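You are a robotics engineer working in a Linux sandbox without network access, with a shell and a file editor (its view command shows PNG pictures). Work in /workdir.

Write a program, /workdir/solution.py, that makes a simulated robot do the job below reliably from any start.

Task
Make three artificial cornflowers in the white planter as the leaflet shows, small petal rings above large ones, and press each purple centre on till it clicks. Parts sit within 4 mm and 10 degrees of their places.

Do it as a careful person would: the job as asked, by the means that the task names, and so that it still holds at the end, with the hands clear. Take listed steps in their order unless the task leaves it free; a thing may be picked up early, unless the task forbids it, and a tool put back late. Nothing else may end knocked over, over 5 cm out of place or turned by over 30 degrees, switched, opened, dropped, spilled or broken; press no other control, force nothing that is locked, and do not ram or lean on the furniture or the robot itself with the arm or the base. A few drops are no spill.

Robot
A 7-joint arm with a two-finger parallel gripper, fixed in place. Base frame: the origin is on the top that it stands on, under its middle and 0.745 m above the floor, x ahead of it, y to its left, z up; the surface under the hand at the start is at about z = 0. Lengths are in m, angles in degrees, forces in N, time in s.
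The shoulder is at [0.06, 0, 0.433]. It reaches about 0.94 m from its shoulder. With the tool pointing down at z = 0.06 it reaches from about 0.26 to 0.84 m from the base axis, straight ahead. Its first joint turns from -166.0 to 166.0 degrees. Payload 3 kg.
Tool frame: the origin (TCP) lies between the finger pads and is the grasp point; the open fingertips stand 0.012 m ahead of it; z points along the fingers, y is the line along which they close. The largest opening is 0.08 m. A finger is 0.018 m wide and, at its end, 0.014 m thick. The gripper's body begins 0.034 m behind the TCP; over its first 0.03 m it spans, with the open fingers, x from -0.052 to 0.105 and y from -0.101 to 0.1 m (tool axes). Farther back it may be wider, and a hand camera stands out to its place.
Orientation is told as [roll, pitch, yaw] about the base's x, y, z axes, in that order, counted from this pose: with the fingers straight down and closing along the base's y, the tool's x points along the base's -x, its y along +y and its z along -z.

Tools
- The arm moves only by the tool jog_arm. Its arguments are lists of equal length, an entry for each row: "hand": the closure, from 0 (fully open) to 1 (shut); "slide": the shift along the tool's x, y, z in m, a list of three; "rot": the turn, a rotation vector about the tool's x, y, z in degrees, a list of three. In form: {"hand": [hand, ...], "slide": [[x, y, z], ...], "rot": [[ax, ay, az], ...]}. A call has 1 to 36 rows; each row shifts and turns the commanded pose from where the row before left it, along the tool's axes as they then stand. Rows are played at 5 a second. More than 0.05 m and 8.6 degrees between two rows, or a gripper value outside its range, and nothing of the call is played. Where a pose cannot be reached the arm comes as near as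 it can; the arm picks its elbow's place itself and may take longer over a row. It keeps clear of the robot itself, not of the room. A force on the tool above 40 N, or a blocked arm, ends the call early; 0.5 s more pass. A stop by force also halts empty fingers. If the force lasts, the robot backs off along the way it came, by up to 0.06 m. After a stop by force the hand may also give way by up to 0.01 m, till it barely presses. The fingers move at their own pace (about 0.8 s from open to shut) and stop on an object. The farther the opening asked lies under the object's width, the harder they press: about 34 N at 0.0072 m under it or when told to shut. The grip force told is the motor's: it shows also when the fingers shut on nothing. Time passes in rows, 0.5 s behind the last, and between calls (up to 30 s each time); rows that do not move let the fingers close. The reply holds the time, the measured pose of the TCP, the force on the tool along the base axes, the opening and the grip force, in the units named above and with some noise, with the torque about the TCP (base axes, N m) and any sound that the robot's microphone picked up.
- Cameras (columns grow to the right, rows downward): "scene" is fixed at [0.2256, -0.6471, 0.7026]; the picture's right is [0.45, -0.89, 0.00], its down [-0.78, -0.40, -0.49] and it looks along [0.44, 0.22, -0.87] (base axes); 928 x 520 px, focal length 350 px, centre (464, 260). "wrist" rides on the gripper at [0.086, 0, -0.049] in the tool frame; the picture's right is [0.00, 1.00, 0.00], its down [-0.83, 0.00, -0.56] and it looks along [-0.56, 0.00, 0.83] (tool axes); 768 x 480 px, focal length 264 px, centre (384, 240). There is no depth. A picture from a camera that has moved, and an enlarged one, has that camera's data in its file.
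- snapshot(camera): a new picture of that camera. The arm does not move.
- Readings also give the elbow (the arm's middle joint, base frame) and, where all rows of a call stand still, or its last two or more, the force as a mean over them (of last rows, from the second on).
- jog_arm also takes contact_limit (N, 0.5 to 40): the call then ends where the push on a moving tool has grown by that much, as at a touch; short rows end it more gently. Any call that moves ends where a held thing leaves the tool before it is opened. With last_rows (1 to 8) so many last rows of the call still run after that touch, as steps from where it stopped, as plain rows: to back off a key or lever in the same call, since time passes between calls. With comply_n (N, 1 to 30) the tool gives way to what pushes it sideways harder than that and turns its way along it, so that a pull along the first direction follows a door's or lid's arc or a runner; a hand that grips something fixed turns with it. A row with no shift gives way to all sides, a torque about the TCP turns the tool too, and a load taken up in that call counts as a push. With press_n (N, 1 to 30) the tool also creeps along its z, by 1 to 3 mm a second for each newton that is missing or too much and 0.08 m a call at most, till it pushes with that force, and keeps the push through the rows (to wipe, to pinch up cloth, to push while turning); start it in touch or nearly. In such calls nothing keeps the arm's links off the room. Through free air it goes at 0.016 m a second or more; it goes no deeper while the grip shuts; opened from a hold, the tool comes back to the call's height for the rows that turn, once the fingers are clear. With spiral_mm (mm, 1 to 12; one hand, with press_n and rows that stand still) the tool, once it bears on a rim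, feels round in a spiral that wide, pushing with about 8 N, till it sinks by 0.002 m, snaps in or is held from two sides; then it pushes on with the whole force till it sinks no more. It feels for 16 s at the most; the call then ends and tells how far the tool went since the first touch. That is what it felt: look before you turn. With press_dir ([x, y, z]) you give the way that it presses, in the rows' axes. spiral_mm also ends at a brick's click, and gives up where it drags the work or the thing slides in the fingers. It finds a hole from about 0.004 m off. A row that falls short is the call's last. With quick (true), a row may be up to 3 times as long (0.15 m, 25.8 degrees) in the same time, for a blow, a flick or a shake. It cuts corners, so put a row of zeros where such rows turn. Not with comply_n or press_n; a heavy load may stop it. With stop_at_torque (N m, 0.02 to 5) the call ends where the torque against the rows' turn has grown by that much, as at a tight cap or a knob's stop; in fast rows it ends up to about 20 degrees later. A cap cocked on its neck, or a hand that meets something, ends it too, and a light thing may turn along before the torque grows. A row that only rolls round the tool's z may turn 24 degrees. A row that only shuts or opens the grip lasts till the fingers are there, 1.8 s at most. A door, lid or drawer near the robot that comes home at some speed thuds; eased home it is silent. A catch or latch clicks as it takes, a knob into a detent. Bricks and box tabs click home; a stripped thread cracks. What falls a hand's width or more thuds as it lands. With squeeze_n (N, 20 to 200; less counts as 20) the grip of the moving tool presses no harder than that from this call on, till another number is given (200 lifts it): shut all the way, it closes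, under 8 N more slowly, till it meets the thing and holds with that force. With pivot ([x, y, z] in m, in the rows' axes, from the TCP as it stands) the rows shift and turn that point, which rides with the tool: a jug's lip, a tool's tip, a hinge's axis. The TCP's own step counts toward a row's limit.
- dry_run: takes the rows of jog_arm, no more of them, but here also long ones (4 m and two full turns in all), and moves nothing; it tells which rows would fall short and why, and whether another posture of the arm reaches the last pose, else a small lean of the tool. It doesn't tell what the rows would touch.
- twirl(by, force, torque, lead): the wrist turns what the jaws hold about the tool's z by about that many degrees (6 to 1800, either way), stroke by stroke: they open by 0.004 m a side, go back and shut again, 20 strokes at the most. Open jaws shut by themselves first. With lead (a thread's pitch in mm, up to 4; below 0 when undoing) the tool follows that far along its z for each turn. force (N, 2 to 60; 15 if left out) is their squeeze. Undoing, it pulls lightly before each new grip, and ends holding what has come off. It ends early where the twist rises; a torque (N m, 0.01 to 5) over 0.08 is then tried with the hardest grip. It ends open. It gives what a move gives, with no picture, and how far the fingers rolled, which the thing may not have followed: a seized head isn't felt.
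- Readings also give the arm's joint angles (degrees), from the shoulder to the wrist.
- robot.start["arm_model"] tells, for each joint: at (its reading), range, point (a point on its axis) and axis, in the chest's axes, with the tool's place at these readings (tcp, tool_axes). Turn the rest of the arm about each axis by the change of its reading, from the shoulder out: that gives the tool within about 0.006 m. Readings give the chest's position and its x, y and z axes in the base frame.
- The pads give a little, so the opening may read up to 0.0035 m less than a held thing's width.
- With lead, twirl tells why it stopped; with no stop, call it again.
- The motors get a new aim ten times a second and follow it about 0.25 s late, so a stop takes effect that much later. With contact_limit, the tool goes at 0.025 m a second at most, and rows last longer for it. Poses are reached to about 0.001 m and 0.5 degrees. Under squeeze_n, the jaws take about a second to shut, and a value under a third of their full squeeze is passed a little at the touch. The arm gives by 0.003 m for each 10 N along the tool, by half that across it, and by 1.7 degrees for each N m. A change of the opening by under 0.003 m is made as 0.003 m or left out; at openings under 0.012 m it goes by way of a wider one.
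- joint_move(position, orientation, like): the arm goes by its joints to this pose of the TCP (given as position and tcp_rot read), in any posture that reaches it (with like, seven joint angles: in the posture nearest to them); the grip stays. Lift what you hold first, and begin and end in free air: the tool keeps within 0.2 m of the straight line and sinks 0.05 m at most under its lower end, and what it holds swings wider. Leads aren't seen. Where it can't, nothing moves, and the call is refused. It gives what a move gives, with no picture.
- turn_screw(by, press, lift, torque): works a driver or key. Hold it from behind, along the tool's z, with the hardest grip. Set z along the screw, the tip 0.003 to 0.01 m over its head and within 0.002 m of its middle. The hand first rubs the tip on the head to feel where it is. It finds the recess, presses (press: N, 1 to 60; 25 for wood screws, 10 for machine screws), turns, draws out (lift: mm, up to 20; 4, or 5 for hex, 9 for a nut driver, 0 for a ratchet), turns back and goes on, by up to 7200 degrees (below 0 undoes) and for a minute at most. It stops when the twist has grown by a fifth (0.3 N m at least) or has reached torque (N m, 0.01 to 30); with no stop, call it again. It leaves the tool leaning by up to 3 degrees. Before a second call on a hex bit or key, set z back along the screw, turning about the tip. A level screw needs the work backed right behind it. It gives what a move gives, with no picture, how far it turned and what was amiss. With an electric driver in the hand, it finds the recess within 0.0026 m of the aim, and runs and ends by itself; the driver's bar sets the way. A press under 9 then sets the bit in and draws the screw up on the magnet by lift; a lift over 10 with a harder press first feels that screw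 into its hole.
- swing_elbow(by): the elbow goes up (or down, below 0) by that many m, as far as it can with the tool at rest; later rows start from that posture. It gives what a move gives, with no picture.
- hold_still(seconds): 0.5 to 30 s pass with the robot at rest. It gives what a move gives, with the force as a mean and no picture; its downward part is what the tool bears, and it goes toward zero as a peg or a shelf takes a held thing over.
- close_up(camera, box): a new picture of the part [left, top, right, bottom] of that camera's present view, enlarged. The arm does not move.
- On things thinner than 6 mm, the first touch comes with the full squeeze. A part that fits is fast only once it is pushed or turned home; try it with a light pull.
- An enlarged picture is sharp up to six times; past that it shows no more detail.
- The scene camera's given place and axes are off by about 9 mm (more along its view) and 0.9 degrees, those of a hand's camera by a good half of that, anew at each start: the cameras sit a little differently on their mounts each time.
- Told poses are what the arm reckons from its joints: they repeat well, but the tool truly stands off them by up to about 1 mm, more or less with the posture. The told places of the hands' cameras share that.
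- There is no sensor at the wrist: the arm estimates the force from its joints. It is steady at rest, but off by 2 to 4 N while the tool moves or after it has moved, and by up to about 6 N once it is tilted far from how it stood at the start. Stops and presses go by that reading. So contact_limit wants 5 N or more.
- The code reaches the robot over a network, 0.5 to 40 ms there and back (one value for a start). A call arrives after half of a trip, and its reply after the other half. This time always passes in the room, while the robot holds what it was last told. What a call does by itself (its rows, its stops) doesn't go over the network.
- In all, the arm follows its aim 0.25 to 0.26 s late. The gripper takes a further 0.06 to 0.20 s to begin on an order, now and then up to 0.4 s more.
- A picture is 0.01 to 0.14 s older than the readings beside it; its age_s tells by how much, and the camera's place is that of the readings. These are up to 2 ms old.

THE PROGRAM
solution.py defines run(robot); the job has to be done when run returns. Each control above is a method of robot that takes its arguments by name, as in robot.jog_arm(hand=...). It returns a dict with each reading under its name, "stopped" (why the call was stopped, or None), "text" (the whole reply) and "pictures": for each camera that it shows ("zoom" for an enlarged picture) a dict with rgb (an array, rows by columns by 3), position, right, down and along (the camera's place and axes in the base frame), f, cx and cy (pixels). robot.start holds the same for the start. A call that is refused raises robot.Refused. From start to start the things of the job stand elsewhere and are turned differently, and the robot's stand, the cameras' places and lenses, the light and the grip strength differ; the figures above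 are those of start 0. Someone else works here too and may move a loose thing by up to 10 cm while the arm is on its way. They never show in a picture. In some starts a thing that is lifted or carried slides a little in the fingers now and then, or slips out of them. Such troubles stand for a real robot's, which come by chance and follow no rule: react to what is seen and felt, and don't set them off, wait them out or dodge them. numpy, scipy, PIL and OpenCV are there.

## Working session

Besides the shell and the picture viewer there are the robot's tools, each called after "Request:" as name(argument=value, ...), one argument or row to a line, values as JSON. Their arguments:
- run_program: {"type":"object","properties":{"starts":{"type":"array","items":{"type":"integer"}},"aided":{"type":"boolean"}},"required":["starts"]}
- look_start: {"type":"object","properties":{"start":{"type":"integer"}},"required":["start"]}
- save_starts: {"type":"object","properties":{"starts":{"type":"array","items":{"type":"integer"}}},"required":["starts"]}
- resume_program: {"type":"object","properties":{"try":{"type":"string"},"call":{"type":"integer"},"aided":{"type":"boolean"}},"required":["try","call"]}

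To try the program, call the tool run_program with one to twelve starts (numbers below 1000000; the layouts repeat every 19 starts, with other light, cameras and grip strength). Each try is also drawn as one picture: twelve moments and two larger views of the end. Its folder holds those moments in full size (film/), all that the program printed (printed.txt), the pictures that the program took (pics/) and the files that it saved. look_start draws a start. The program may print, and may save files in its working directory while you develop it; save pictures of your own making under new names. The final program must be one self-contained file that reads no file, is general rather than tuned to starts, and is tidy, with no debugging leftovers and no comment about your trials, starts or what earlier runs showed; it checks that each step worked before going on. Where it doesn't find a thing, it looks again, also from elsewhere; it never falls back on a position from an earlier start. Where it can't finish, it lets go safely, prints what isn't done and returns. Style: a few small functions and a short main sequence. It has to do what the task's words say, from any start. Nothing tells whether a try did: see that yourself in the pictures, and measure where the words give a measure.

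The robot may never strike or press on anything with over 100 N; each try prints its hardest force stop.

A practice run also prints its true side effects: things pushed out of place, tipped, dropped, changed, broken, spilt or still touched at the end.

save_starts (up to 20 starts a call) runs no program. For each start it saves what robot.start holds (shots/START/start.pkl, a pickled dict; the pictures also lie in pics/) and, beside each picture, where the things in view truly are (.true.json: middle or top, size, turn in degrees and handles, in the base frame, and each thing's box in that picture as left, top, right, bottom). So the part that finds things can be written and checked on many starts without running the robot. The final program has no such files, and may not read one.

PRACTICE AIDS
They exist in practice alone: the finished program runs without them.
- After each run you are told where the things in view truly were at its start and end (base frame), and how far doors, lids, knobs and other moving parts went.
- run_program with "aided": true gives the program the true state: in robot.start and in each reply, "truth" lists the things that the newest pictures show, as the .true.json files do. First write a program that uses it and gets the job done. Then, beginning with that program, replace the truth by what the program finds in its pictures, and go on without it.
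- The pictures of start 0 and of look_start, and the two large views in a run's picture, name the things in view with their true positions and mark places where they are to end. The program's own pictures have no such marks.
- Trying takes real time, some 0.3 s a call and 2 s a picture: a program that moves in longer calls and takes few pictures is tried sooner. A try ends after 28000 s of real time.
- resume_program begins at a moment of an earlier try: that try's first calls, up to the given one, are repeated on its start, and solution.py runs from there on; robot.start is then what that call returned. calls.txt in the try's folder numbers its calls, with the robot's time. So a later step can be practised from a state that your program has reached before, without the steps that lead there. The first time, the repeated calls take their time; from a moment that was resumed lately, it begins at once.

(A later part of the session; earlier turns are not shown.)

```bash
cd /workdir && cat p2.py p3.py dev.py main2.py
```

```text
# ---------------------------------------------------------------- the arm

class Trouble(Exception):
    """A step went wrong and has to be begun anew."""


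def hand_boxes(opening):
    """Opposite corners, in the tool frame, of both fingertips, both fingers, palm, back, camera and wrist."""
    w = opening / 2
    return np.array([[(-.009, w, -.012), (.009, w + .014, .012)], [(-.009, -w - .014, -.012), (.009, -w, .012)],
                     [(-.01, w, -.036), (.01, w + .028, -.012)], [(-.01, -w - .028, -.036), (.01, -w, -.012)],
                     [(-.028, -.104, -.12), (.028, .104, -.036)], [(-.054, -.035, -.1), (0, .035, -.036)],
                     [(0, -.024, -.11), (.106, .024, -.035)], [(-.075, -.075, -.33), (.075, .075, -.11)]])


def lowest(tool, boxes):
    return tool.p[2] + (boxes * tool.R[2]).min(1).sum(1).min()


def clearance(tool, opening, obstacles):
    """The least gap between the hand or the wrist joint and the obstacles (rows of x, y, z, radius)."""
    boxes, local = hand_boxes(opening), (obstacles[:, None, :3] - tool.p) @ tool.R
    gaps = np.linalg.norm(np.maximum(np.maximum(boxes[:, 0] - local, local - boxes[:, 1]), 0), axis=2).min(1)
    inward = unit(np.cross(tool.R[:, 2], np.cross((SHOULDER - tool.p) * [1, 1, 0], tool.R[:, 2])))
    joint = np.linalg.norm(obstacles[:, :3] - (tool.p - .21 * tool.R[:, 2] + .088 * inward), axis=1) - .06
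    return (np.minimum(gaps, joint) - obstacles[:, 3]).min()


def shifted(pose, by):
    return Pose(pose.p + by, pose.R)


class Arm:
    def __init__(self, robot):
        self.robot, self.reading, self.model = robot, robot.start, robot.start['arm_model']
        self.closure, self.mount, self.clicked = 0., np.zeros(6), False
        self.part = self.held = None

    @property
    def pose(self):
        return Pose(np.array(self.reading['position'], float), tool_axes(self.reading['tcp_rot']))

    def forward(self, joints):
        pose = Pose(np.array(self.robot.start['chest position'], float), np.eye(3))
        turns = Rotation.from_rotvec(np.array(self.model['axis']) * (joints - self.model['at'])[:, None], degrees=True)
        for R, point in zip(turns.as_matrix(), np.array(self.model['point'])):
            pose = compose(pose, Pose(point - R @ point, R))
        return compose(pose, Pose(np.array(self.model['tcp']), np.array(self.model['tool_axes']).T))

    def joints_for(self, tool):
        """Joint angles for the pose with the elbow straight above the arm, or None if it is not well within reach."""
        def miss(q):
            pose = self.forward(np.insert(q, 2, 0))
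            return np.r_[(pose.p - tool.p) / MM, 50 * (pose.R - tool.R).ravel()]
        bearing, (low, high) = heading(tool.p - SHOULDER), np.array(self.model['range']).T
        roll = bearing - heading(tool.R[:, 1]) + 90
        solved = least_squares(miss, [bearing, 20, 130, 0, 40, roll], method='lm', max_nfev=200)
        joints = (np.insert(solved.x, 2, 0) - (low + high) / 2 + 180) % 360 + (low + high) / 2 - 180
        if solved.cost < .1 and (joints > low + 3).all() and (joints < high - 2).all() and joints[3] > 45:
            return joints

    def note(self, reading):
        self.reading = reading
        self.clicked |= any(line.startswith('heard') and ('snap' in line or 'click' in line) for line in reading['text'].split('\n'))
        if self.part and (reading['width'] < .002 or 'left the tool' in reading['text']):
            name, self.part = self.part.name, None
            raise Trouble(f'the {name} slipped out of the fingers')

    def go(self, goal, step=.04, rest=1, **options):
        """Moves the tool in a straight line; tells whether it went all the way."""
        start = self.pose
        turn = Rotation.from_matrix(start.R.T @ goal.R).as_rotvec(degrees=True)
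        count = int(max(np.linalg.norm(goal.p - start.p) / step, np.linalg.norm(turn) / 7)) + 1
        ways = Rotation.from_rotvec(np.arange(count)[:, None] / count * turn, degrees=True)
        slide = ways.inv().apply(start.R.T @ (goal.p - start.p) / count).tolist() + [[0, 0, 0]] * rest
        rot = [(turn / count).tolist()] * count + [[0, 0, 0]] * rest
        for k in range(0, len(slide), 36):
            rows = slice(k, k + 36)
            self.note(self.robot.jog_arm(hand=[self.closure] * len(rot[rows]), slide=slide[rows], rot=rot[rows], **options))
            if self.reading['stopped']:
                return False
        return np.linalg.norm(self.pose.p - goal.p) < .006

    def creep(self, goal, step=.003, limit=7):
        """Moves slowly and stops at a touch."""
        return self.go(goal, step, rest=0, contact_limit=limit)

    def settle(self, goal, point=(0, 0, 0)):
        """Corrects the last millimetre, so that the point of the tool frame is where the goal has it."""
        for _ in range(3):
            error = goal.p + goal.R @ point - self.pose.p - self.pose.R @ point
            if np.linalg.norm(error) > .3 * MM:
                self.go(shifted(self.pose, error), .002)

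    def grip(self, opening):
        self.closure = float(np.clip(1 - opening / .08, 0, 1))
        self.note(self.robot.jog_arm(hand=[self.closure] * 2, slide=[[0, 0, 0]] * 2, rot=[[0, 0, 0]] * 2, squeeze_n=20))

    def wait(self):
        self.note(self.robot.hold_still(seconds=.5))

    def swing(self, goal, splits=2):
        """Goes by the joints through free air, in halves if the whole way is refused."""
        joints = self.joints_for(goal)
        if joints is None:
            raise Trouble('a pose is out of reach')
        angles = Rotation.from_matrix(goal.R @ np.diag([-1., 1., -1.])).as_euler('xyz', degrees=True)
        try:
            self.note(self.robot.joint_move(position=goal.p.tolist(), orientation=angles.tolist(), like=joints.tolist()))
        except self.robot.Refused as refusal:
            if not splits:
                raise Trouble(str(refusal))
            half = self.forward((joints + self.reading['joint angles']) / 2)
            self.swing(self.above(half, min(self.underside(self.pose), self.underside(goal))), splits - 1)
            self.swing(goal, splits - 1)
        if self.reading['stopped']:
            raise Trouble('the arm was stopped on its way')

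    def underside(self, tool):
        """The height of the lowest point of the hand and of what it holds."""
        low = lowest(tool, hand_boxes(.08))
        return min(low, compose(tool, self.held).p[2]) if self.part else low

    def above(self, tool, level):
        """The tool's pose raised till all is over the level, and drawn toward mid reach as far as the arm needs it."""
        tool = shifted(tool, max(level - self.underside(tool), 0) * UP)
        out = (tool.p - SHOULDER) * [1, 1, 0]
        for share in np.linspace(0, 1, 13):
            pose = shifted(tool, share * (.52 * unit(out) - out))
            if self.joints_for(pose) is not None:
                return pose
        return tool

    def travel(self, goal, level):
        """Rises over the level, crosses, and stops over the goal."""
        if self.underside(self.pose) < level - .005:
            self.go(self.above(self.pose, level), rest=0)
        self.swing(self.above(goal, level))

    def look(self, points=None, margin=0.):
        """A picture of the hand's camera, enlarged to just take in the points and the margin round them."""
        if points is None:
            return View(self.robot.snapshot(camera='wrist')['pictures']['wrist'], self.mount)
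        axes, size = self.pose.R @ CAMERA_AXES, np.array([384., 240.])
        d = (points - self.pose.p - self.pose.R @ CAMERA) @ axes - self.mount[:3]
        d[:, 2] = np.maximum(d[:, 2], .02)
        low, high = (size + 264 * (d[:, :2] - margin) / d[:, 2:]).min(0), (size + 264 * (d[:, :2] + margin) / d[:, 2:]).max(0)
        half = size * np.clip(((high - low) / 2 / size).max(), 1 / 6, .99)
        middle = np.clip((low + high) / 2, half, 2 * size - half)
        reply = self.robot.close_up(camera='wrist', box=np.r_[middle - half, middle + half].tolist())
        return View(reply['pictures']['zoom'], self.mount)

    def look_at(self, shape, pose, margin):
        return self.look(np.vstack([points for _, points, _, _ in outline(shape, pose, self.pose.p + self.pose.R @ CAMERA)]), margin)

    def look_twice(self, shape, pose, stand, margin):
        """Two pictures of the shape, from either side of the stand."""
        views = []
        for side in (-1, 1):
            self.go(shifted(stand, side * STEREO * stand.R[:, 1]), rest=2)
            views.append(self.look_at(shape, pose, margin))
        return views


# ---------------------------------------------------------------- finding things

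def find_planter(view):
    """The three sockets of the dark bed in a white rim that the view shows, from left (-x) to right."""
    px = 2 * MM
    x, y = np.meshgrid(np.arange(-70, 71) * px, np.arange(-20, 21) * px)
    model = (np.abs(x) > .133) | (np.abs(y) > .033) | (np.hypot((x + PITCH / 2) % PITCH - PITCH / 2, y) < .008)
    light, best = np.log(view.rgb.mean(2) + 10), (.4, None)
    square = np.stack(np.meshgrid(np.arange(-190, 191) * px, np.arange(-150, 151) * px, [0.]), -1)[:, :, 0]
    for yaw in range(-90, 90, 2):
        plane = square @ rotation([0, 0, yaw]).T + [*TABLE.mean(0)[:2], SOCKET_HEIGHT]
        _, score, _, (i, j) = cv2.minMaxLoc(cv2.matchTemplate(view.sample(light, plane), model.astype('f4'), cv2.TM_CCOEFF_NORMED))
        if score > best[0]:
            best = score, plane[j + 20, i + 70] + np.outer([-PITCH, 0, PITCH], rotation([0, 0, yaw])[:, 0])
    return best[1]


def sight_sockets(arm, sockets, stands, level):
    """(view, socket's number, direction in the camera) for each socket seen from each stand over the planter."""
    sights = []
    for yaw, pitch, height in stands:
        arm.travel(Pose(sockets[1] + height * UP, tool_axes([0, pitch, yaw])), level)
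        arm.wait()
        view = arm.look(sockets, .03)
        for i, socket in enumerate(sockets):
            found = fit(SOCKET, upright(socket), [view], [21, 21, .01], [.01] * 3)
            if found.score > .55 and view.sees(found.pose.p, 15):
                sights.append((view, i, unit(found.pose.p - view.eye) @ view.axes))
    return sights


def calibrate(arm, sockets):
    """Measures how the camera sits on the hand, and the sockets with it; None if the pictures disagree."""
    arm.mount = np.zeros(6)
    stands = [(135, 0, .15), (80, 25, .2), (40, -20, .16), (10, 25, .15), (-30, 0, .2), (-60, 30, .15), (-100, 0, .15)]
    sights = sight_sockets(arm, sockets, stands, .185)

    def miss(x):
        R = Rotation.from_rotvec(x[3:6]).as_matrix()
        return np.concatenate([np.cross(v.axes @ R @ d, x[6 + 3 * i:9 + 3 * i] - v.eye - v.axes @ x[:3]) for v, i, d in sights]) / MM
    if len(sights) >= 14:
        solved = least_squares(miss, np.r_[np.zeros(6), sockets.ravel()], x_scale=MM, loss='soft_l1', f_scale=.2)
        if np.sort(np.abs(solved.fun))[-3] < .8:
            arm.mount = solved.x[:6]
            return solved.x[6:].reshape(3, 3)


def station(x, y, yaw, pitch):
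    return Pose(np.array([x, y, .36]), tool_axes([0, pitch, yaw]))


STATIONS = [station(.42, -.38, 90, 12), station(.64, -.37, 90, 12), station(.66, -.32, -80, 10), station(.46, -.33, -90, 10),
            station(.25, -.36, -80, 10), station(.26, -.38, 90, 8), station(.09, -.38, 90, 5)]


def carve(views, sockets):
    """Blobs of space over the table that have a part's colour in the views from all round."""
    cells = np.stack(np.meshgrid(*[np.arange(a, b, CELL) for a, b in TABLE.T], indexing='ij'), -1).astype('f4')
    rows, colours = cells.reshape(len(cells), -1, 3), ('bright green', 'yellow', 'blue', 'pink', 'purple')
    votes, count = np.zeros((*rows.shape[:2], len(colours)), 'f4'), 0
    for view in views:
        uv, ray = view.pixels(rows).astype('f4'), rows - view.eye.astype('f4')
        open_ = (uv > 2).all(2) & (uv < [766, 310]).all(2) & (np.hypot(ray[..., 0], ray[..., 1]) < -1.3 * ray[..., 2])
        for k, colour in enumerate(colours):
            votes[..., k] += open_ * cv2.remap(cv2.dilate(view.mask(colour), np.ones((3, 3))), uv, None, cv2.INTER_LINEAR)
        count = count + open_
    solid = (votes > np.maximum(.78 * count, 1.5)[..., None]).reshape(*cells.shape[:3], -1)
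    solid[in_planter(cells, sockets)] = False
    blobs = []
    for k, colour in enumerate(colours):
        labels, _ = ndimage.label(solid[..., k], np.ones((3, 3, 3)))
        for n, box in enumerate(ndimage.find_objects(labels), 1):
            points = cells[box][labels[box] == n].astype(float)
            if len(points) >= 30:
                blobs.append(Blob(colour.split()[-1], points))
    return blobs


def in_planter(points, sockets):
    """Which points lie in the planter or in the room that its flowers take."""
    local = (points - sockets[1]) @ rotation([0, 0, heading(sockets[2] - sockets[0])])
    x, y, z = np.abs(local[..., 0]), np.abs(local[..., 1]), local[..., 2]
    off = np.hypot(np.minimum(x, np.abs(x - PITCH)), y)
    return (x < .14) & (y < .04) & (z < 0) | (off < .009) | (off < .05) & (z > .024)


import pickle as _pk
_n = [0]; _tag = ['']; _truth = [None]
def _brief(r):
    extra = [l for l in r['text'].split('\n') if l.split(':')[0] not in ('time_s', 'position', 'tcp_rot', 'force', 'torque', 'width', 'grip_force', 'joint angles', 'elbow', 'chest position', 'chest axes', "joints allow a turn about the tool's z of", 'mean force', 'stops so far')]
    return f"t={r['time_s']} p={r['position']} r={r['tcp_rot']} j={[round(x) for x in r['joint angles']]} w={r['width']} {[e.replace('the force on the tool changed by as much as was asked', 'F').split('; the comm')[0][:130] for e in extra] or ''}"
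_note = Arm.note
def _note2(s, r):
    b = _brief(r)
    if b[-1] == ']': print('   !', b)
    return _note(s, r)
Arm.note = _note2
class _Robot:
    def __init__(s, r): s._r = r
    def __getattr__(s, k):
        f = getattr(s._r, k)
        if k not in ('close_up', 'snapshot'): return f
        def g(**kw):
            r = f(**kw); _truth[0] = r.get('truth'); return r
        return g
_init = Arm.__init__
def _init2(s, robot): _init(s, _Robot(robot)); _arm[0] = s
_arm = [None]; Arm.__init__ = _init2
_vinit = View.__init__
def _vinit2(s, c, mount):
    _vinit(s, c, mount); _n[0] += 1; s.n = _n[0]; a = _arm[0]
    d = {k: x for k, x in c.items() if k != 'rgb'}
    _pk.dump(d | dict(png=cv2.imencode('.png', c['rgb'])[1], mount=mount, p=a.pose.p, e=a.reading['tcp_rot'], w=a.reading['width'], t=a.reading['time_s'], truth=_truth[0]), open(f'{s.n:03d}.pkl', 'wb'))
View.__init__ = _vinit2
_fit = fit
def fit(shape, guess, views, reach, turn):
    f = _fit(shape, guess, views, reach, turn)
    _pk.dump(dict(shape=tuple(shape), guess=tuple(guess), n=[v.n for v in views], reach=reach, turn=turn, pose=tuple(f.pose), score=f.score), open('fits.pk', 'ab'))
    if shape is not SOCKET or len(views) > 1:
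        print(f"  fit {shape.name} {[v.n for v in views]} at {f.pose.p.round(4)} d={(guess.R.T @ (f.pose.p - guess.p) * 1000).round(1)} tilt={tilt(f.pose.R):.1f} s={f.score:.2f} c={f.colour:.2f}")
    return f


def run(robot):
    arm = Arm(robot); arm.travel(STATIONS[0], .3); arm.wait()
    S0 = find_planter(arm.look()); S = calibrate(arm, S0); print(S0.round(4), S, arm.mount.round(4))
    if S is None: S = S0
    views = []
    for st in STATIONS:
        arm.travel(st, .3); arm.wait(); views.append(arm.look())
    _pk.dump(S, open('S.pk', 'wb')); print(' ' * 1500)
```

Request:
run_program(
  starts=[5,20,21,22,23,24,25,26],
  aided=true,
)

```text
start 5: the program ran to its end; ended at 61 s after 46 calls; force stops 0; side effects: none; picture: runs/011_start5/film.png
truly, at the start (base frame, m): flower planter middle [0.418, -0.302, 0.029], turned 2.0 degrees; short flower stem middle [0.14, -0.226, 0.073], turned -5.0 degrees; leaf pair middle [0.079, -0.291, 0.024], turned 3.0 degrees; flower cup middle [0.05, -0.409, 0.033], turned -5.0 degrees; large blue petal ring middle [0.765, -0.248, 0.015], turned -2.0 degrees; small blue petal ring middle [0.625, -0.331, 0.016], turned -2.0 degrees; long flower stem middle [0.213, -0.234, 0.091], turned -5.0 degrees; leaf pair middle [0.19, -0.3, 0.024], turned -11.0 degrees; flower cup middle [0.125, -0.415, 0.033], turned -5.0 degrees; large yellow petal ring middle [0.655, -0.244, 0.015], turned -2.0 degrees; small yellow petal ring middle [0.777, -0.337, 0.016], turned -2.0 degrees; short flower stem middle [0.066, -0.22, 0.073], turned -5.0 degrees; leaf pair middle [0.13, -0.351, 0.024], turned -2.0 degrees; flower cup middle [0.2, -0.421, 0.033], turned -5.0 degrees; pink bud ring middle [0.701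, -0.354, 0.02], turned -2.0 degrees; flower centre middle [0.623, -0.426, 0.017], turned -2.0 degrees
truly, at the end (base frame, m): flower planter middle [0.418, -0.302, 0.029], turned 2.0 degrees; short flower stem middle [0.14, -0.226, 0.073], turned -5.0 degrees; leaf pair middle [0.079, -0.291, 0.024], turned 3.0 degrees; flower cup middle [0.05, -0.409, 0.033], turned -5.0 degrees; large blue petal ring middle [0.765, -0.248, 0.015], turned -2.0 degrees; small blue petal ring middle [0.625, -0.331, 0.016], turned -2.0 degrees; long flower stem middle [0.213, -0.234, 0.091], turned -5.0 degrees; leaf pair middle [0.19, -0.3, 0.024], turned -11.0 degrees; flower cup middle [0.125, -0.415, 0.033], turned -5.0 degrees; large yellow petal ring middle [0.655, -0.244, 0.015], turned -2.0 degrees; small yellow petal ring middle [0.777, -0.337, 0.016], turned -2.0 degrees; short flower stem middle [0.066, -0.22, 0.073], turned -5.0 degrees; leaf pair middle [0.13, -0.351, 0.024], turned -2.0 degrees; flower cup middle [0.2, -0.421, 0.033], turned -5.0 degrees; pink bud ring middle [0.701, -0.354, 0.02], turned -2.0 degrees; flower centre middle [0.623, -0.426, 0.017], turned -2.0 degrees
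[[ 0.3295 -0.3111  0.054 ]
 [ 0.4215 -0.3079  0.054 ]
 [ 0.5134 -0.3047  0.054 ]] [[ 0.32707668 -0.30601473  0.05618152]
 [ 0.41814503 -0.30241607  0.05575943]
 [ 0.5093409  -0.29884729  0.05585049]] [-0.0029  0.0053  0.002  -0.0027  0.0133  0.0044]

start 20: the program ran to its end; ended at 60 s after 47 calls; force stops 0; side effects: none; picture: runs/011_start20/film.png
truly, at the start (base frame, m): flower planter middle [0.415, -0.299, 0.029], turned -23.0 degrees; short flower stem middle [0.136, -0.261, 0.073], turned 0.0 degrees; leaf pair middle [0.08, -0.331, 0.024], turned 8.0 degrees; flower cup middle [0.062, -0.452, 0.033], turned 0.0 degrees; large blue petal ring middle [0.758, -0.247, 0.015], turned 1.0 degrees; small blue petal ring middle [0.623, -0.337, 0.016], turned 1.0 degrees; long flower stem middle [0.209, -0.263, 0.091], turned 0.0 degrees; leaf pair middle [0.192, -0.331, 0.024], turned -6.0 degrees; flower cup middle [0.137, -0.451, 0.033], turned 0.0 degrees; large yellow petal ring middle [0.648, -0.249, 0.015], turned 1.0 degrees; small yellow petal ring middle [0.775, -0.334, 0.016], turned 1.0 degrees; short flower stem middle [0.061, -0.262, 0.073], turned 0.0 degrees; leaf pair middle [0.137, -0.386, 0.024], turned 3.0 degrees; flower cup middle [0.212, -0.45, 0.033], turned 0.0 degrees; pink bud ring middle [0.7, -0.356, 0.02], turned 1.0 degrees; flower centre middle [0.626, -0.432, 0.017], turned 1.0 degrees
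truly, at the end (base frame, m): flower planter middle [0.415, -0.299, 0.029], turned -23.0 degrees; short flower stem middle [0.136, -0.261, 0.073], turned 0.0 degrees; leaf pair middle [0.08, -0.331, 0.024], turned 8.0 degrees; flower cup middle [0.062, -0.452, 0.033], turned 0.0 degrees; large blue petal ring middle [0.758, -0.247, 0.015], turned 1.0 degrees; small blue petal ring middle [0.623, -0.337, 0.016], turned 1.0 degrees; long flower stem middle [0.209, -0.263, 0.091], turned 0.0 degrees; leaf pair middle [0.192, -0.331, 0.024], turned -6.0 degrees; flower cup middle [0.137, -0.451, 0.033], turned 0.0 degrees; large yellow petal ring middle [0.648, -0.249, 0.015], turned 1.0 degrees; small yellow petal ring middle [0.775, -0.334, 0.016], turned 1.0 degrees; short flower stem middle [0.061, -0.262, 0.073], turned 0.0 degrees; leaf pair middle [0.137, -0.386, 0.024], turned 3.0 degrees; flower cup middle [0.212, -0.45, 0.033], turned 0.0 degrees; pink bud ring middle [0.7, -0.356, 0.02], turned 1.0 degrees; flower centre middle [0.626, -0.432, 0.017], turned 1.0 degrees
[[ 0.3295 -0.2587  0.054 ]
 [ 0.4136 -0.2961  0.054 ]
 [ 0.4976 -0.3335  0.054 ]] [[ 0.33035043 -0.26223133  0.0549954 ]
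 [ 0.41461333 -0.29817922  0.054837  ]
 [ 0.49890898 -0.33410192  0.05488865]] [-0.0026 -0.     -0.0029  0.0022  0.0041 -0.0052]

start 21: the program ran to its end; ended at 59 s after 47 calls; force stops 0; side effects: none; picture: runs/011_start21/film.png
truly, at the start (base frame, m): flower planter middle [0.413, -0.325, 0.029], turned -9.0 degrees; short flower stem middle [0.136, -0.235, 0.073], turned -2.0 degrees; leaf pair middle [0.078, -0.303, 0.024], turned 6.0 degrees; flower cup middle [0.054, -0.422, 0.033], turned -2.0 degrees; large blue petal ring middle [0.757, -0.252, 0.015], turned 3.0 degrees; small blue petal ring middle [0.625, -0.346, 0.016], turned 3.0 degrees; long flower stem middle [0.209, -0.24, 0.091], turned -2.0 degrees; leaf pair middle [0.19, -0.307, 0.024], turned -8.0 degrees; flower cup middle [0.129, -0.425, 0.033], turned -2.0 degrees; large yellow petal ring middle [0.648, -0.257, 0.015], turned 3.0 degrees; small yellow petal ring middle [0.777, -0.339, 0.016], turned 3.0 degrees; leaf pair middle [0.132, -0.36, 0.024], turned 1.0 degrees; flower cup middle [0.204, -0.428, 0.033], turned -2.0 degrees; pink bud ring middle [0.702, -0.363, 0.02], turned 3.0 degrees; flower centre middle [0.63, -0.441, 0.017], turned 3.0 degrees; flower centre middle [0.705, -0.438, 0.017], turned 3.0 degrees
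truly, at the end (base frame, m): flower planter middle [0.413, -0.325, 0.029], turned -9.0 degrees; short flower stem middle [0.136, -0.235, 0.073], turned -2.0 degrees; leaf pair middle [0.078, -0.303, 0.024], turned 6.0 degrees; flower cup middle [0.054, -0.422, 0.033], turned -2.0 degrees; large blue petal ring middle [0.757, -0.252, 0.015], turned 3.0 degrees; small blue petal ring middle [0.625, -0.346, 0.016], turned 3.0 degrees; long flower stem middle [0.209, -0.24, 0.091], turned -2.0 degrees; leaf pair middle [0.19, -0.307, 0.024], turned -8.0 degrees; flower cup middle [0.129, -0.425, 0.033], turned -2.0 degrees; large yellow petal ring middle [0.648, -0.257, 0.015], turned 3.0 degrees; small yellow petal ring middle [0.777, -0.339, 0.016], turned 3.0 degrees; short flower stem middle [0.061, -0.232, 0.073], turned -2.0 degrees; leaf pair middle [0.132, -0.36, 0.024], turned 1.0 degrees; flower cup middle [0.204, -0.428, 0.033], turned -2.0 degrees; pink bud ring middle [0.702, -0.363, 0.02], turned 3.0 degrees; flower centre middle [0.63, -0.441, 0.017], turned 3.0 degrees
[[ 0.3174 -0.305   0.054 ]
 [ 0.4085 -0.3178  0.054 ]
 [ 0.4996 -0.3306  0.054 ]] None [0. 0. 0. 0. 0. 0.]

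start 22: the program ran to its end; ended at 58 s after 46 calls; force stops 0; side effects: none; picture: runs/011_start22/film.png
truly, at the start (base frame, m): flower planter middle [0.43, -0.326, 0.029], turned 3.0 degrees; short flower stem middle [0.142, -0.252, 0.073], turned 3.0 degrees; leaf pair middle [0.09, -0.325, 0.024], turned 11.0 degrees; flower cup middle [0.078, -0.446, 0.033], turned 3.0 degrees; large blue petal ring middle [0.766, -0.252, 0.015], turned 0.0 degrees; small blue petal ring middle [0.629, -0.34, 0.016], turned 0.0 degrees; long flower stem middle [0.215, -0.25, 0.091], turned 3.0 degrees; leaf pair middle [0.202, -0.318, 0.024], turned -3.0 degrees; flower cup middle [0.153, -0.441, 0.033], turned 3.0 degrees; large yellow petal ring middle [0.656, -0.252, 0.015], turned 0.0 degrees; small yellow petal ring middle [0.781, -0.34, 0.016], turned 0.0 degrees; short flower stem middle [0.067, -0.256, 0.073], turned 3.0 degrees; leaf pair middle [0.149, -0.376, 0.024], turned 6.0 degrees; flower cup middle [0.228, -0.437, 0.033], turned 3.0 degrees; pink bud ring middle [0.705, -0.36, 0.02], turned 0.0 degrees; flower centre middle [0.63, -0.435, 0.017], turned 0.0 degrees
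truly, at the end (base frame, m): flower planter middle [0.43, -0.326, 0.029], turned 3.0 degrees; short flower stem middle [0.142, -0.252, 0.073], turned 3.0 degrees; leaf pair middle [0.09, -0.325, 0.024], turned 11.0 degrees; flower cup middle [0.078, -0.446, 0.033], turned 3.0 degrees; large blue petal ring middle [0.766, -0.252, 0.015], turned 0.0 degrees; small blue petal ring middle [0.629, -0.34, 0.016], turned 0.0 degrees; long flower stem middle [0.215, -0.25, 0.091], turned 3.0 degrees; leaf pair middle [0.202, -0.318, 0.024], turned -3.0 degrees; flower cup middle [0.153, -0.441, 0.033], turned 3.0 degrees; large yellow petal ring middle [0.656, -0.252, 0.015], turned 0.0 degrees; small yellow petal ring middle [0.781, -0.34, 0.016], turned 0.0 degrees; short flower stem middle [0.067, -0.256, 0.073], turned 3.0 degrees; leaf pair middle [0.149, -0.376, 0.024], turned 6.0 degrees; flower cup middle [0.228, -0.437, 0.033], turned 3.0 degrees; pink bud ring middle [0.705, -0.36, 0.02], turned 0.0 degrees; flower centre middle [0.63, -0.435, 0.017], turned 0.0 degrees
[[ 0.3442 -0.3306  0.054 ]
 [ 0.4362 -0.3274  0.054 ]
 [ 0.5281 -0.3242  0.054 ]] [[ 0.33831436 -0.33039378  0.05489386]
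 [ 0.43002365 -0.32581414  0.05466271]
 [ 0.52184086 -0.32121602  0.05479756]] [ 0.0035  0.0037  0.0014  0.0057  0.008  -0.0006]

start 23: the program ran to its end; ended at 59 s after 46 calls; force stops 0; side effects: none; picture: runs/011_start23/film.png
truly, at the start (base frame, m): flower planter middle [0.418, -0.303, 0.029], turned 7.0 degrees; short flower stem middle [0.13, -0.257, 0.073], turned 2.0 degrees; leaf pair middle [0.077, -0.329, 0.024], turned 10.0 degrees; flower cup middle [0.063, -0.45, 0.033], turned 2.0 degrees; large blue petal ring middle [0.763, -0.242, 0.015], turned 4.0 degrees; small blue petal ring middle [0.631, -0.339, 0.016], turned 4.0 degrees; long flower stem middle [0.203, -0.256, 0.091], turned 2.0 degrees; leaf pair middle [0.189, -0.325, 0.024], turned -4.0 degrees; flower cup middle [0.138, -0.447, 0.033], turned 2.0 degrees; large yellow petal ring middle [0.653, -0.249, 0.015], turned 4.0 degrees; small yellow petal ring middle [0.783, -0.329, 0.016], turned 4.0 degrees; short flower stem middle [0.055, -0.26, 0.073], turned 2.0 degrees; leaf pair middle [0.135, -0.382, 0.024], turned 5.0 degrees; flower cup middle [0.213, -0.444, 0.033], turned 2.0 degrees; pink bud ring middle [0.709, -0.354, 0.02], turned 4.0 degrees; flower centre middle [0.638, -0.433, 0.017], turned 4.0 degrees
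truly, at the end (base frame, m): flower planter middle [0.418, -0.303, 0.029], turned 7.0 degrees; short flower stem middle [0.13, -0.257, 0.073], turned 2.0 degrees; leaf pair middle [0.077, -0.329, 0.024], turned 10.0 degrees; flower cup middle [0.063, -0.45, 0.033], turned 2.0 degrees; large blue petal ring middle [0.763, -0.242, 0.015], turned 4.0 degrees; small blue petal ring middle [0.631, -0.339, 0.016], turned 4.0 degrees; long flower stem middle [0.203, -0.256, 0.091], turned 2.0 degrees; leaf pair middle [0.189, -0.325, 0.024], turned -4.0 degrees; flower cup middle [0.138, -0.447, 0.033], turned 2.0 degrees; large yellow petal ring middle [0.653, -0.249, 0.015], turned 4.0 degrees; small yellow petal ring middle [0.783, -0.329, 0.016], turned 4.0 degrees; short flower stem middle [0.055, -0.26, 0.073], turned 2.0 degrees; leaf pair middle [0.135, -0.382, 0.024], turned 5.0 degrees; flower cup middle [0.213, -0.444, 0.033], turned 2.0 degrees; pink bud ring middle [0.709, -0.354, 0.02], turned 4.0 degrees; flower centre middle [0.638, -0.433, 0.017], turned 4.0 degrees
[[ 0.3311 -0.3077  0.054 ]
 [ 0.4222 -0.2949  0.054 ]
 [ 0.5133 -0.2821  0.054 ]] None [0. 0. 0. 0. 0. 0.]

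start 24: the program ran to its end; ended at 60 s after 47 calls; force stops 0; side effects: none; picture: runs/011_start24/film.png
truly, at the start (base frame, m): flower planter middle [0.418, -0.302, 0.029], turned 2.0 degrees; short flower stem middle [0.14, -0.226, 0.073], turned -5.0 degrees; leaf pair middle [0.079, -0.291, 0.024], turned 3.0 degrees; flower cup middle [0.05, -0.409, 0.033], turned -5.0 degrees; large blue petal ring middle [0.765, -0.248, 0.015], turned -2.0 degrees; small blue petal ring middle [0.625, -0.331, 0.016], turned -2.0 degrees; long flower stem middle [0.213, -0.234, 0.091], turned -5.0 degrees; leaf pair middle [0.19, -0.3, 0.024], turned -11.0 degrees; flower cup middle [0.125, -0.415, 0.033], turned -5.0 degrees; large yellow petal ring middle [0.655, -0.244, 0.015], turned -2.0 degrees; small yellow petal ring middle [0.777, -0.337, 0.016], turned -2.0 degrees; short flower stem middle [0.066, -0.22, 0.073], turned -5.0 degrees; leaf pair middle [0.13, -0.351, 0.024], turned -2.0 degrees; flower cup middle [0.2, -0.421, 0.033], turned -5.0 degrees; pink bud ring middle [0.701, -0.354, 0.02], turned -2.0 degrees; flower centre middle [0.623, -0.426, 0.017], turned -2.0 degrees
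truly, at the end (base frame, m): flower planter middle [0.418, -0.302, 0.029], turned 2.0 degrees; short flower stem middle [0.14, -0.226, 0.073], turned -5.0 degrees; leaf pair middle [0.079, -0.291, 0.024], turned 3.0 degrees; flower cup middle [0.05, -0.409, 0.033], turned -5.0 degrees; large blue petal ring middle [0.765, -0.248, 0.015], turned -2.0 degrees; small blue petal ring middle [0.625, -0.331, 0.016], turned -2.0 degrees; long flower stem middle [0.213, -0.234, 0.091], turned -5.0 degrees; leaf pair middle [0.19, -0.3, 0.024], turned -11.0 degrees; flower cup middle [0.125, -0.415, 0.033], turned -5.0 degrees; large yellow petal ring middle [0.655, -0.244, 0.015], turned -2.0 degrees; small yellow petal ring middle [0.777, -0.337, 0.016], turned -2.0 degrees; short flower stem middle [0.066, -0.22, 0.073], turned -5.0 degrees; leaf pair middle [0.13, -0.351, 0.024], turned -2.0 degrees; flower cup middle [0.2, -0.421, 0.033], turned -5.0 degrees; pink bud ring middle [0.701, -0.354, 0.02], turned -2.0 degrees; flower centre middle [0.623, -0.426, 0.017], turned -2.0 degrees
[[ 0.3193 -0.3035  0.054 ]
 [ 0.4112 -0.3003  0.054 ]
 [ 0.5032 -0.297   0.054 ]] [[ 0.32573614 -0.30645345  0.05574627]
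 [ 0.41749362 -0.30265835  0.05625733]
 [ 0.50871927 -0.29899921  0.05597642]] [ 0.0025 -0.0002 -0.0165  0.0038 -0.0036 -0.0036]

start 25: the program ran to its end; ended at 59 s after 47 calls; force stops 0; side effects: none; picture: runs/011_start25/film.png
truly, at the start (base frame, m): flower planter middle [0.417, -0.308, 0.029], turned 19.0 degrees; short flower stem middle [0.135, -0.23, 0.073], turned 0.0 degrees; leaf pair middle [0.079, -0.299, 0.024], turned 8.0 degrees; flower cup middle [0.059, -0.419, 0.033], turned 0.0 degrees; large blue petal ring middle [0.763, -0.249, 0.015], turned -1.0 degrees; small blue petal ring middle [0.625, -0.336, 0.016], turned -1.0 degrees; long flower stem middle [0.208, -0.233, 0.091], turned 0.0 degrees; leaf pair middle [0.191, -0.3, 0.024], turned -6.0 degrees; flower cup middle [0.134, -0.42, 0.033], turned 0.0 degrees; large yellow petal ring middle [0.653, -0.248, 0.015], turned -1.0 degrees; small yellow petal ring middle [0.777, -0.337, 0.016], turned -1.0 degrees; short flower stem middle [0.06, -0.229, 0.073], turned 0.0 degrees; leaf pair middle [0.134, -0.355, 0.024], turned 3.0 degrees; flower cup middle [0.209, -0.42, 0.033], turned 0.0 degrees; pink bud ring middle [0.701, -0.357, 0.02], turned -1.0 degrees; flower centre middle [0.625, -0.431, 0.017], turned -1.0 degrees
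truly, at the end (base frame, m): flower planter middle [0.417, -0.308, 0.029], turned 19.0 degrees; short flower stem middle [0.135, -0.23, 0.073], turned 0.0 degrees; leaf pair middle [0.079, -0.299, 0.024], turned 8.0 degrees; flower cup middle [0.059, -0.419, 0.033], turned 0.0 degrees; large blue petal ring middle [0.763, -0.249, 0.015], turned -1.0 degrees; small blue petal ring middle [0.625, -0.336, 0.016], turned -1.0 degrees; long flower stem middle [0.208, -0.233, 0.091], turned 0.0 degrees; leaf pair middle [0.191, -0.3, 0.024], turned -6.0 degrees; flower cup middle [0.134, -0.42, 0.033], turned 0.0 degrees; large yellow petal ring middle [0.653, -0.248, 0.015], turned -1.0 degrees; small yellow petal ring middle [0.777, -0.337, 0.016], turned -1.0 degrees; short flower stem middle [0.06, -0.229, 0.073], turned 0.0 degrees; leaf pair middle [0.134, -0.355, 0.024], turned 3.0 degrees; flower cup middle [0.209, -0.42, 0.033], turned 0.0 degrees; pink bud ring middle [0.701, -0.357, 0.02], turned -1.0 degrees; flower centre middle [0.625, -0.431, 0.017], turned -1.0 degrees
[[ 0.3318 -0.3351  0.054 ]
 [ 0.4193 -0.3066  0.054 ]
 [ 0.5068 -0.2782  0.054 ]] [[ 0.33074233 -0.33820312  0.05465193]
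 [ 0.41754528 -0.30814763  0.05430138]
 [ 0.50445204 -0.27800973  0.05447703]] [-0.0004 -0.0033 -0.0005 -0.0058  0.0059 -0.0071]

start 26: the program ran to its end; ended at 58 s after 46 calls; force stops 0; side effects: none; picture: runs/011_start26/film.png
truly, at the start (base frame, m): flower planter middle [0.432, -0.325, 0.029], turned -1.0 degrees; short flower stem middle [0.149, -0.218, 0.073], turned 1.0 degrees; leaf pair middle [0.094, -0.289, 0.024], turned 9.0 degrees; flower cup middle [0.076, -0.409, 0.033], turned 1.0 degrees; large blue petal ring middle [0.766, -0.252, 0.015], turned 0.0 degrees; small blue petal ring middle [0.629, -0.34, 0.016], turned 0.0 degrees; long flower stem middle [0.222, -0.22, 0.091], turned 1.0 degrees; leaf pair middle [0.206, -0.288, 0.024], turned -5.0 degrees; flower cup middle [0.151, -0.408, 0.033], turned 1.0 degrees; large yellow petal ring middle [0.656, -0.252, 0.015], turned 0.0 degrees; small yellow petal ring middle [0.781, -0.34, 0.016], turned 0.0 degrees; short flower stem middle [0.074, -0.219, 0.073], turned 1.0 degrees; leaf pair middle [0.151, -0.343, 0.024], turned 4.0 degrees; flower cup middle [0.226, -0.407, 0.033], turned 1.0 degrees; pink bud ring middle [0.705, -0.36, 0.02], turned 0.0 degrees; flower centre middle [0.63, -0.435, 0.017], turned 0.0 degrees
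truly, at the end (base frame, m): flower planter middle [0.432, -0.325, 0.029], turned -1.0 degrees; short flower stem middle [0.149, -0.218, 0.073], turned 1.0 degrees; leaf pair middle [0.094, -0.289, 0.024], turned 9.0 degrees; flower cup middle [0.076, -0.409, 0.033], turned 1.0 degrees; large blue petal ring middle [0.766, -0.252, 0.015], turned 0.0 degrees; small blue petal ring middle [0.629, -0.34, 0.016], turned 0.0 degrees; long flower stem middle [0.222, -0.22, 0.091], turned 1.0 degrees; leaf pair middle [0.206, -0.288, 0.024], turned -5.0 degrees; flower cup middle [0.151, -0.408, 0.033], turned 1.0 degrees; large yellow petal ring middle [0.656, -0.252, 0.015], turned 0.0 degrees; small yellow petal ring middle [0.781, -0.34, 0.016], turned 0.0 degrees; short flower stem middle [0.074, -0.219, 0.073], turned 1.0 degrees; leaf pair middle [0.151, -0.343, 0.024], turned 4.0 degrees; flower cup middle [0.226, -0.407, 0.033], turned 1.0 degrees; pink bud ring middle [0.705, -0.36, 0.02], turned 0.0 degrees; flower centre middle [0.63, -0.435, 0.017], turned 0.0 degrees
[[ 0.342 -0.326  0.054]
 [ 0.434 -0.326  0.054]
 [ 0.526 -0.326  0.054]] [[ 0.34149946 -0.32339827  0.05513648]
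 [ 0.43296742 -0.32516579  0.05511791]
 [ 0.52448861 -0.32694261  0.05558512]] [ 0.0006 -0.0012  0.0011 -0.0055 -0.0013  0.0001]
```

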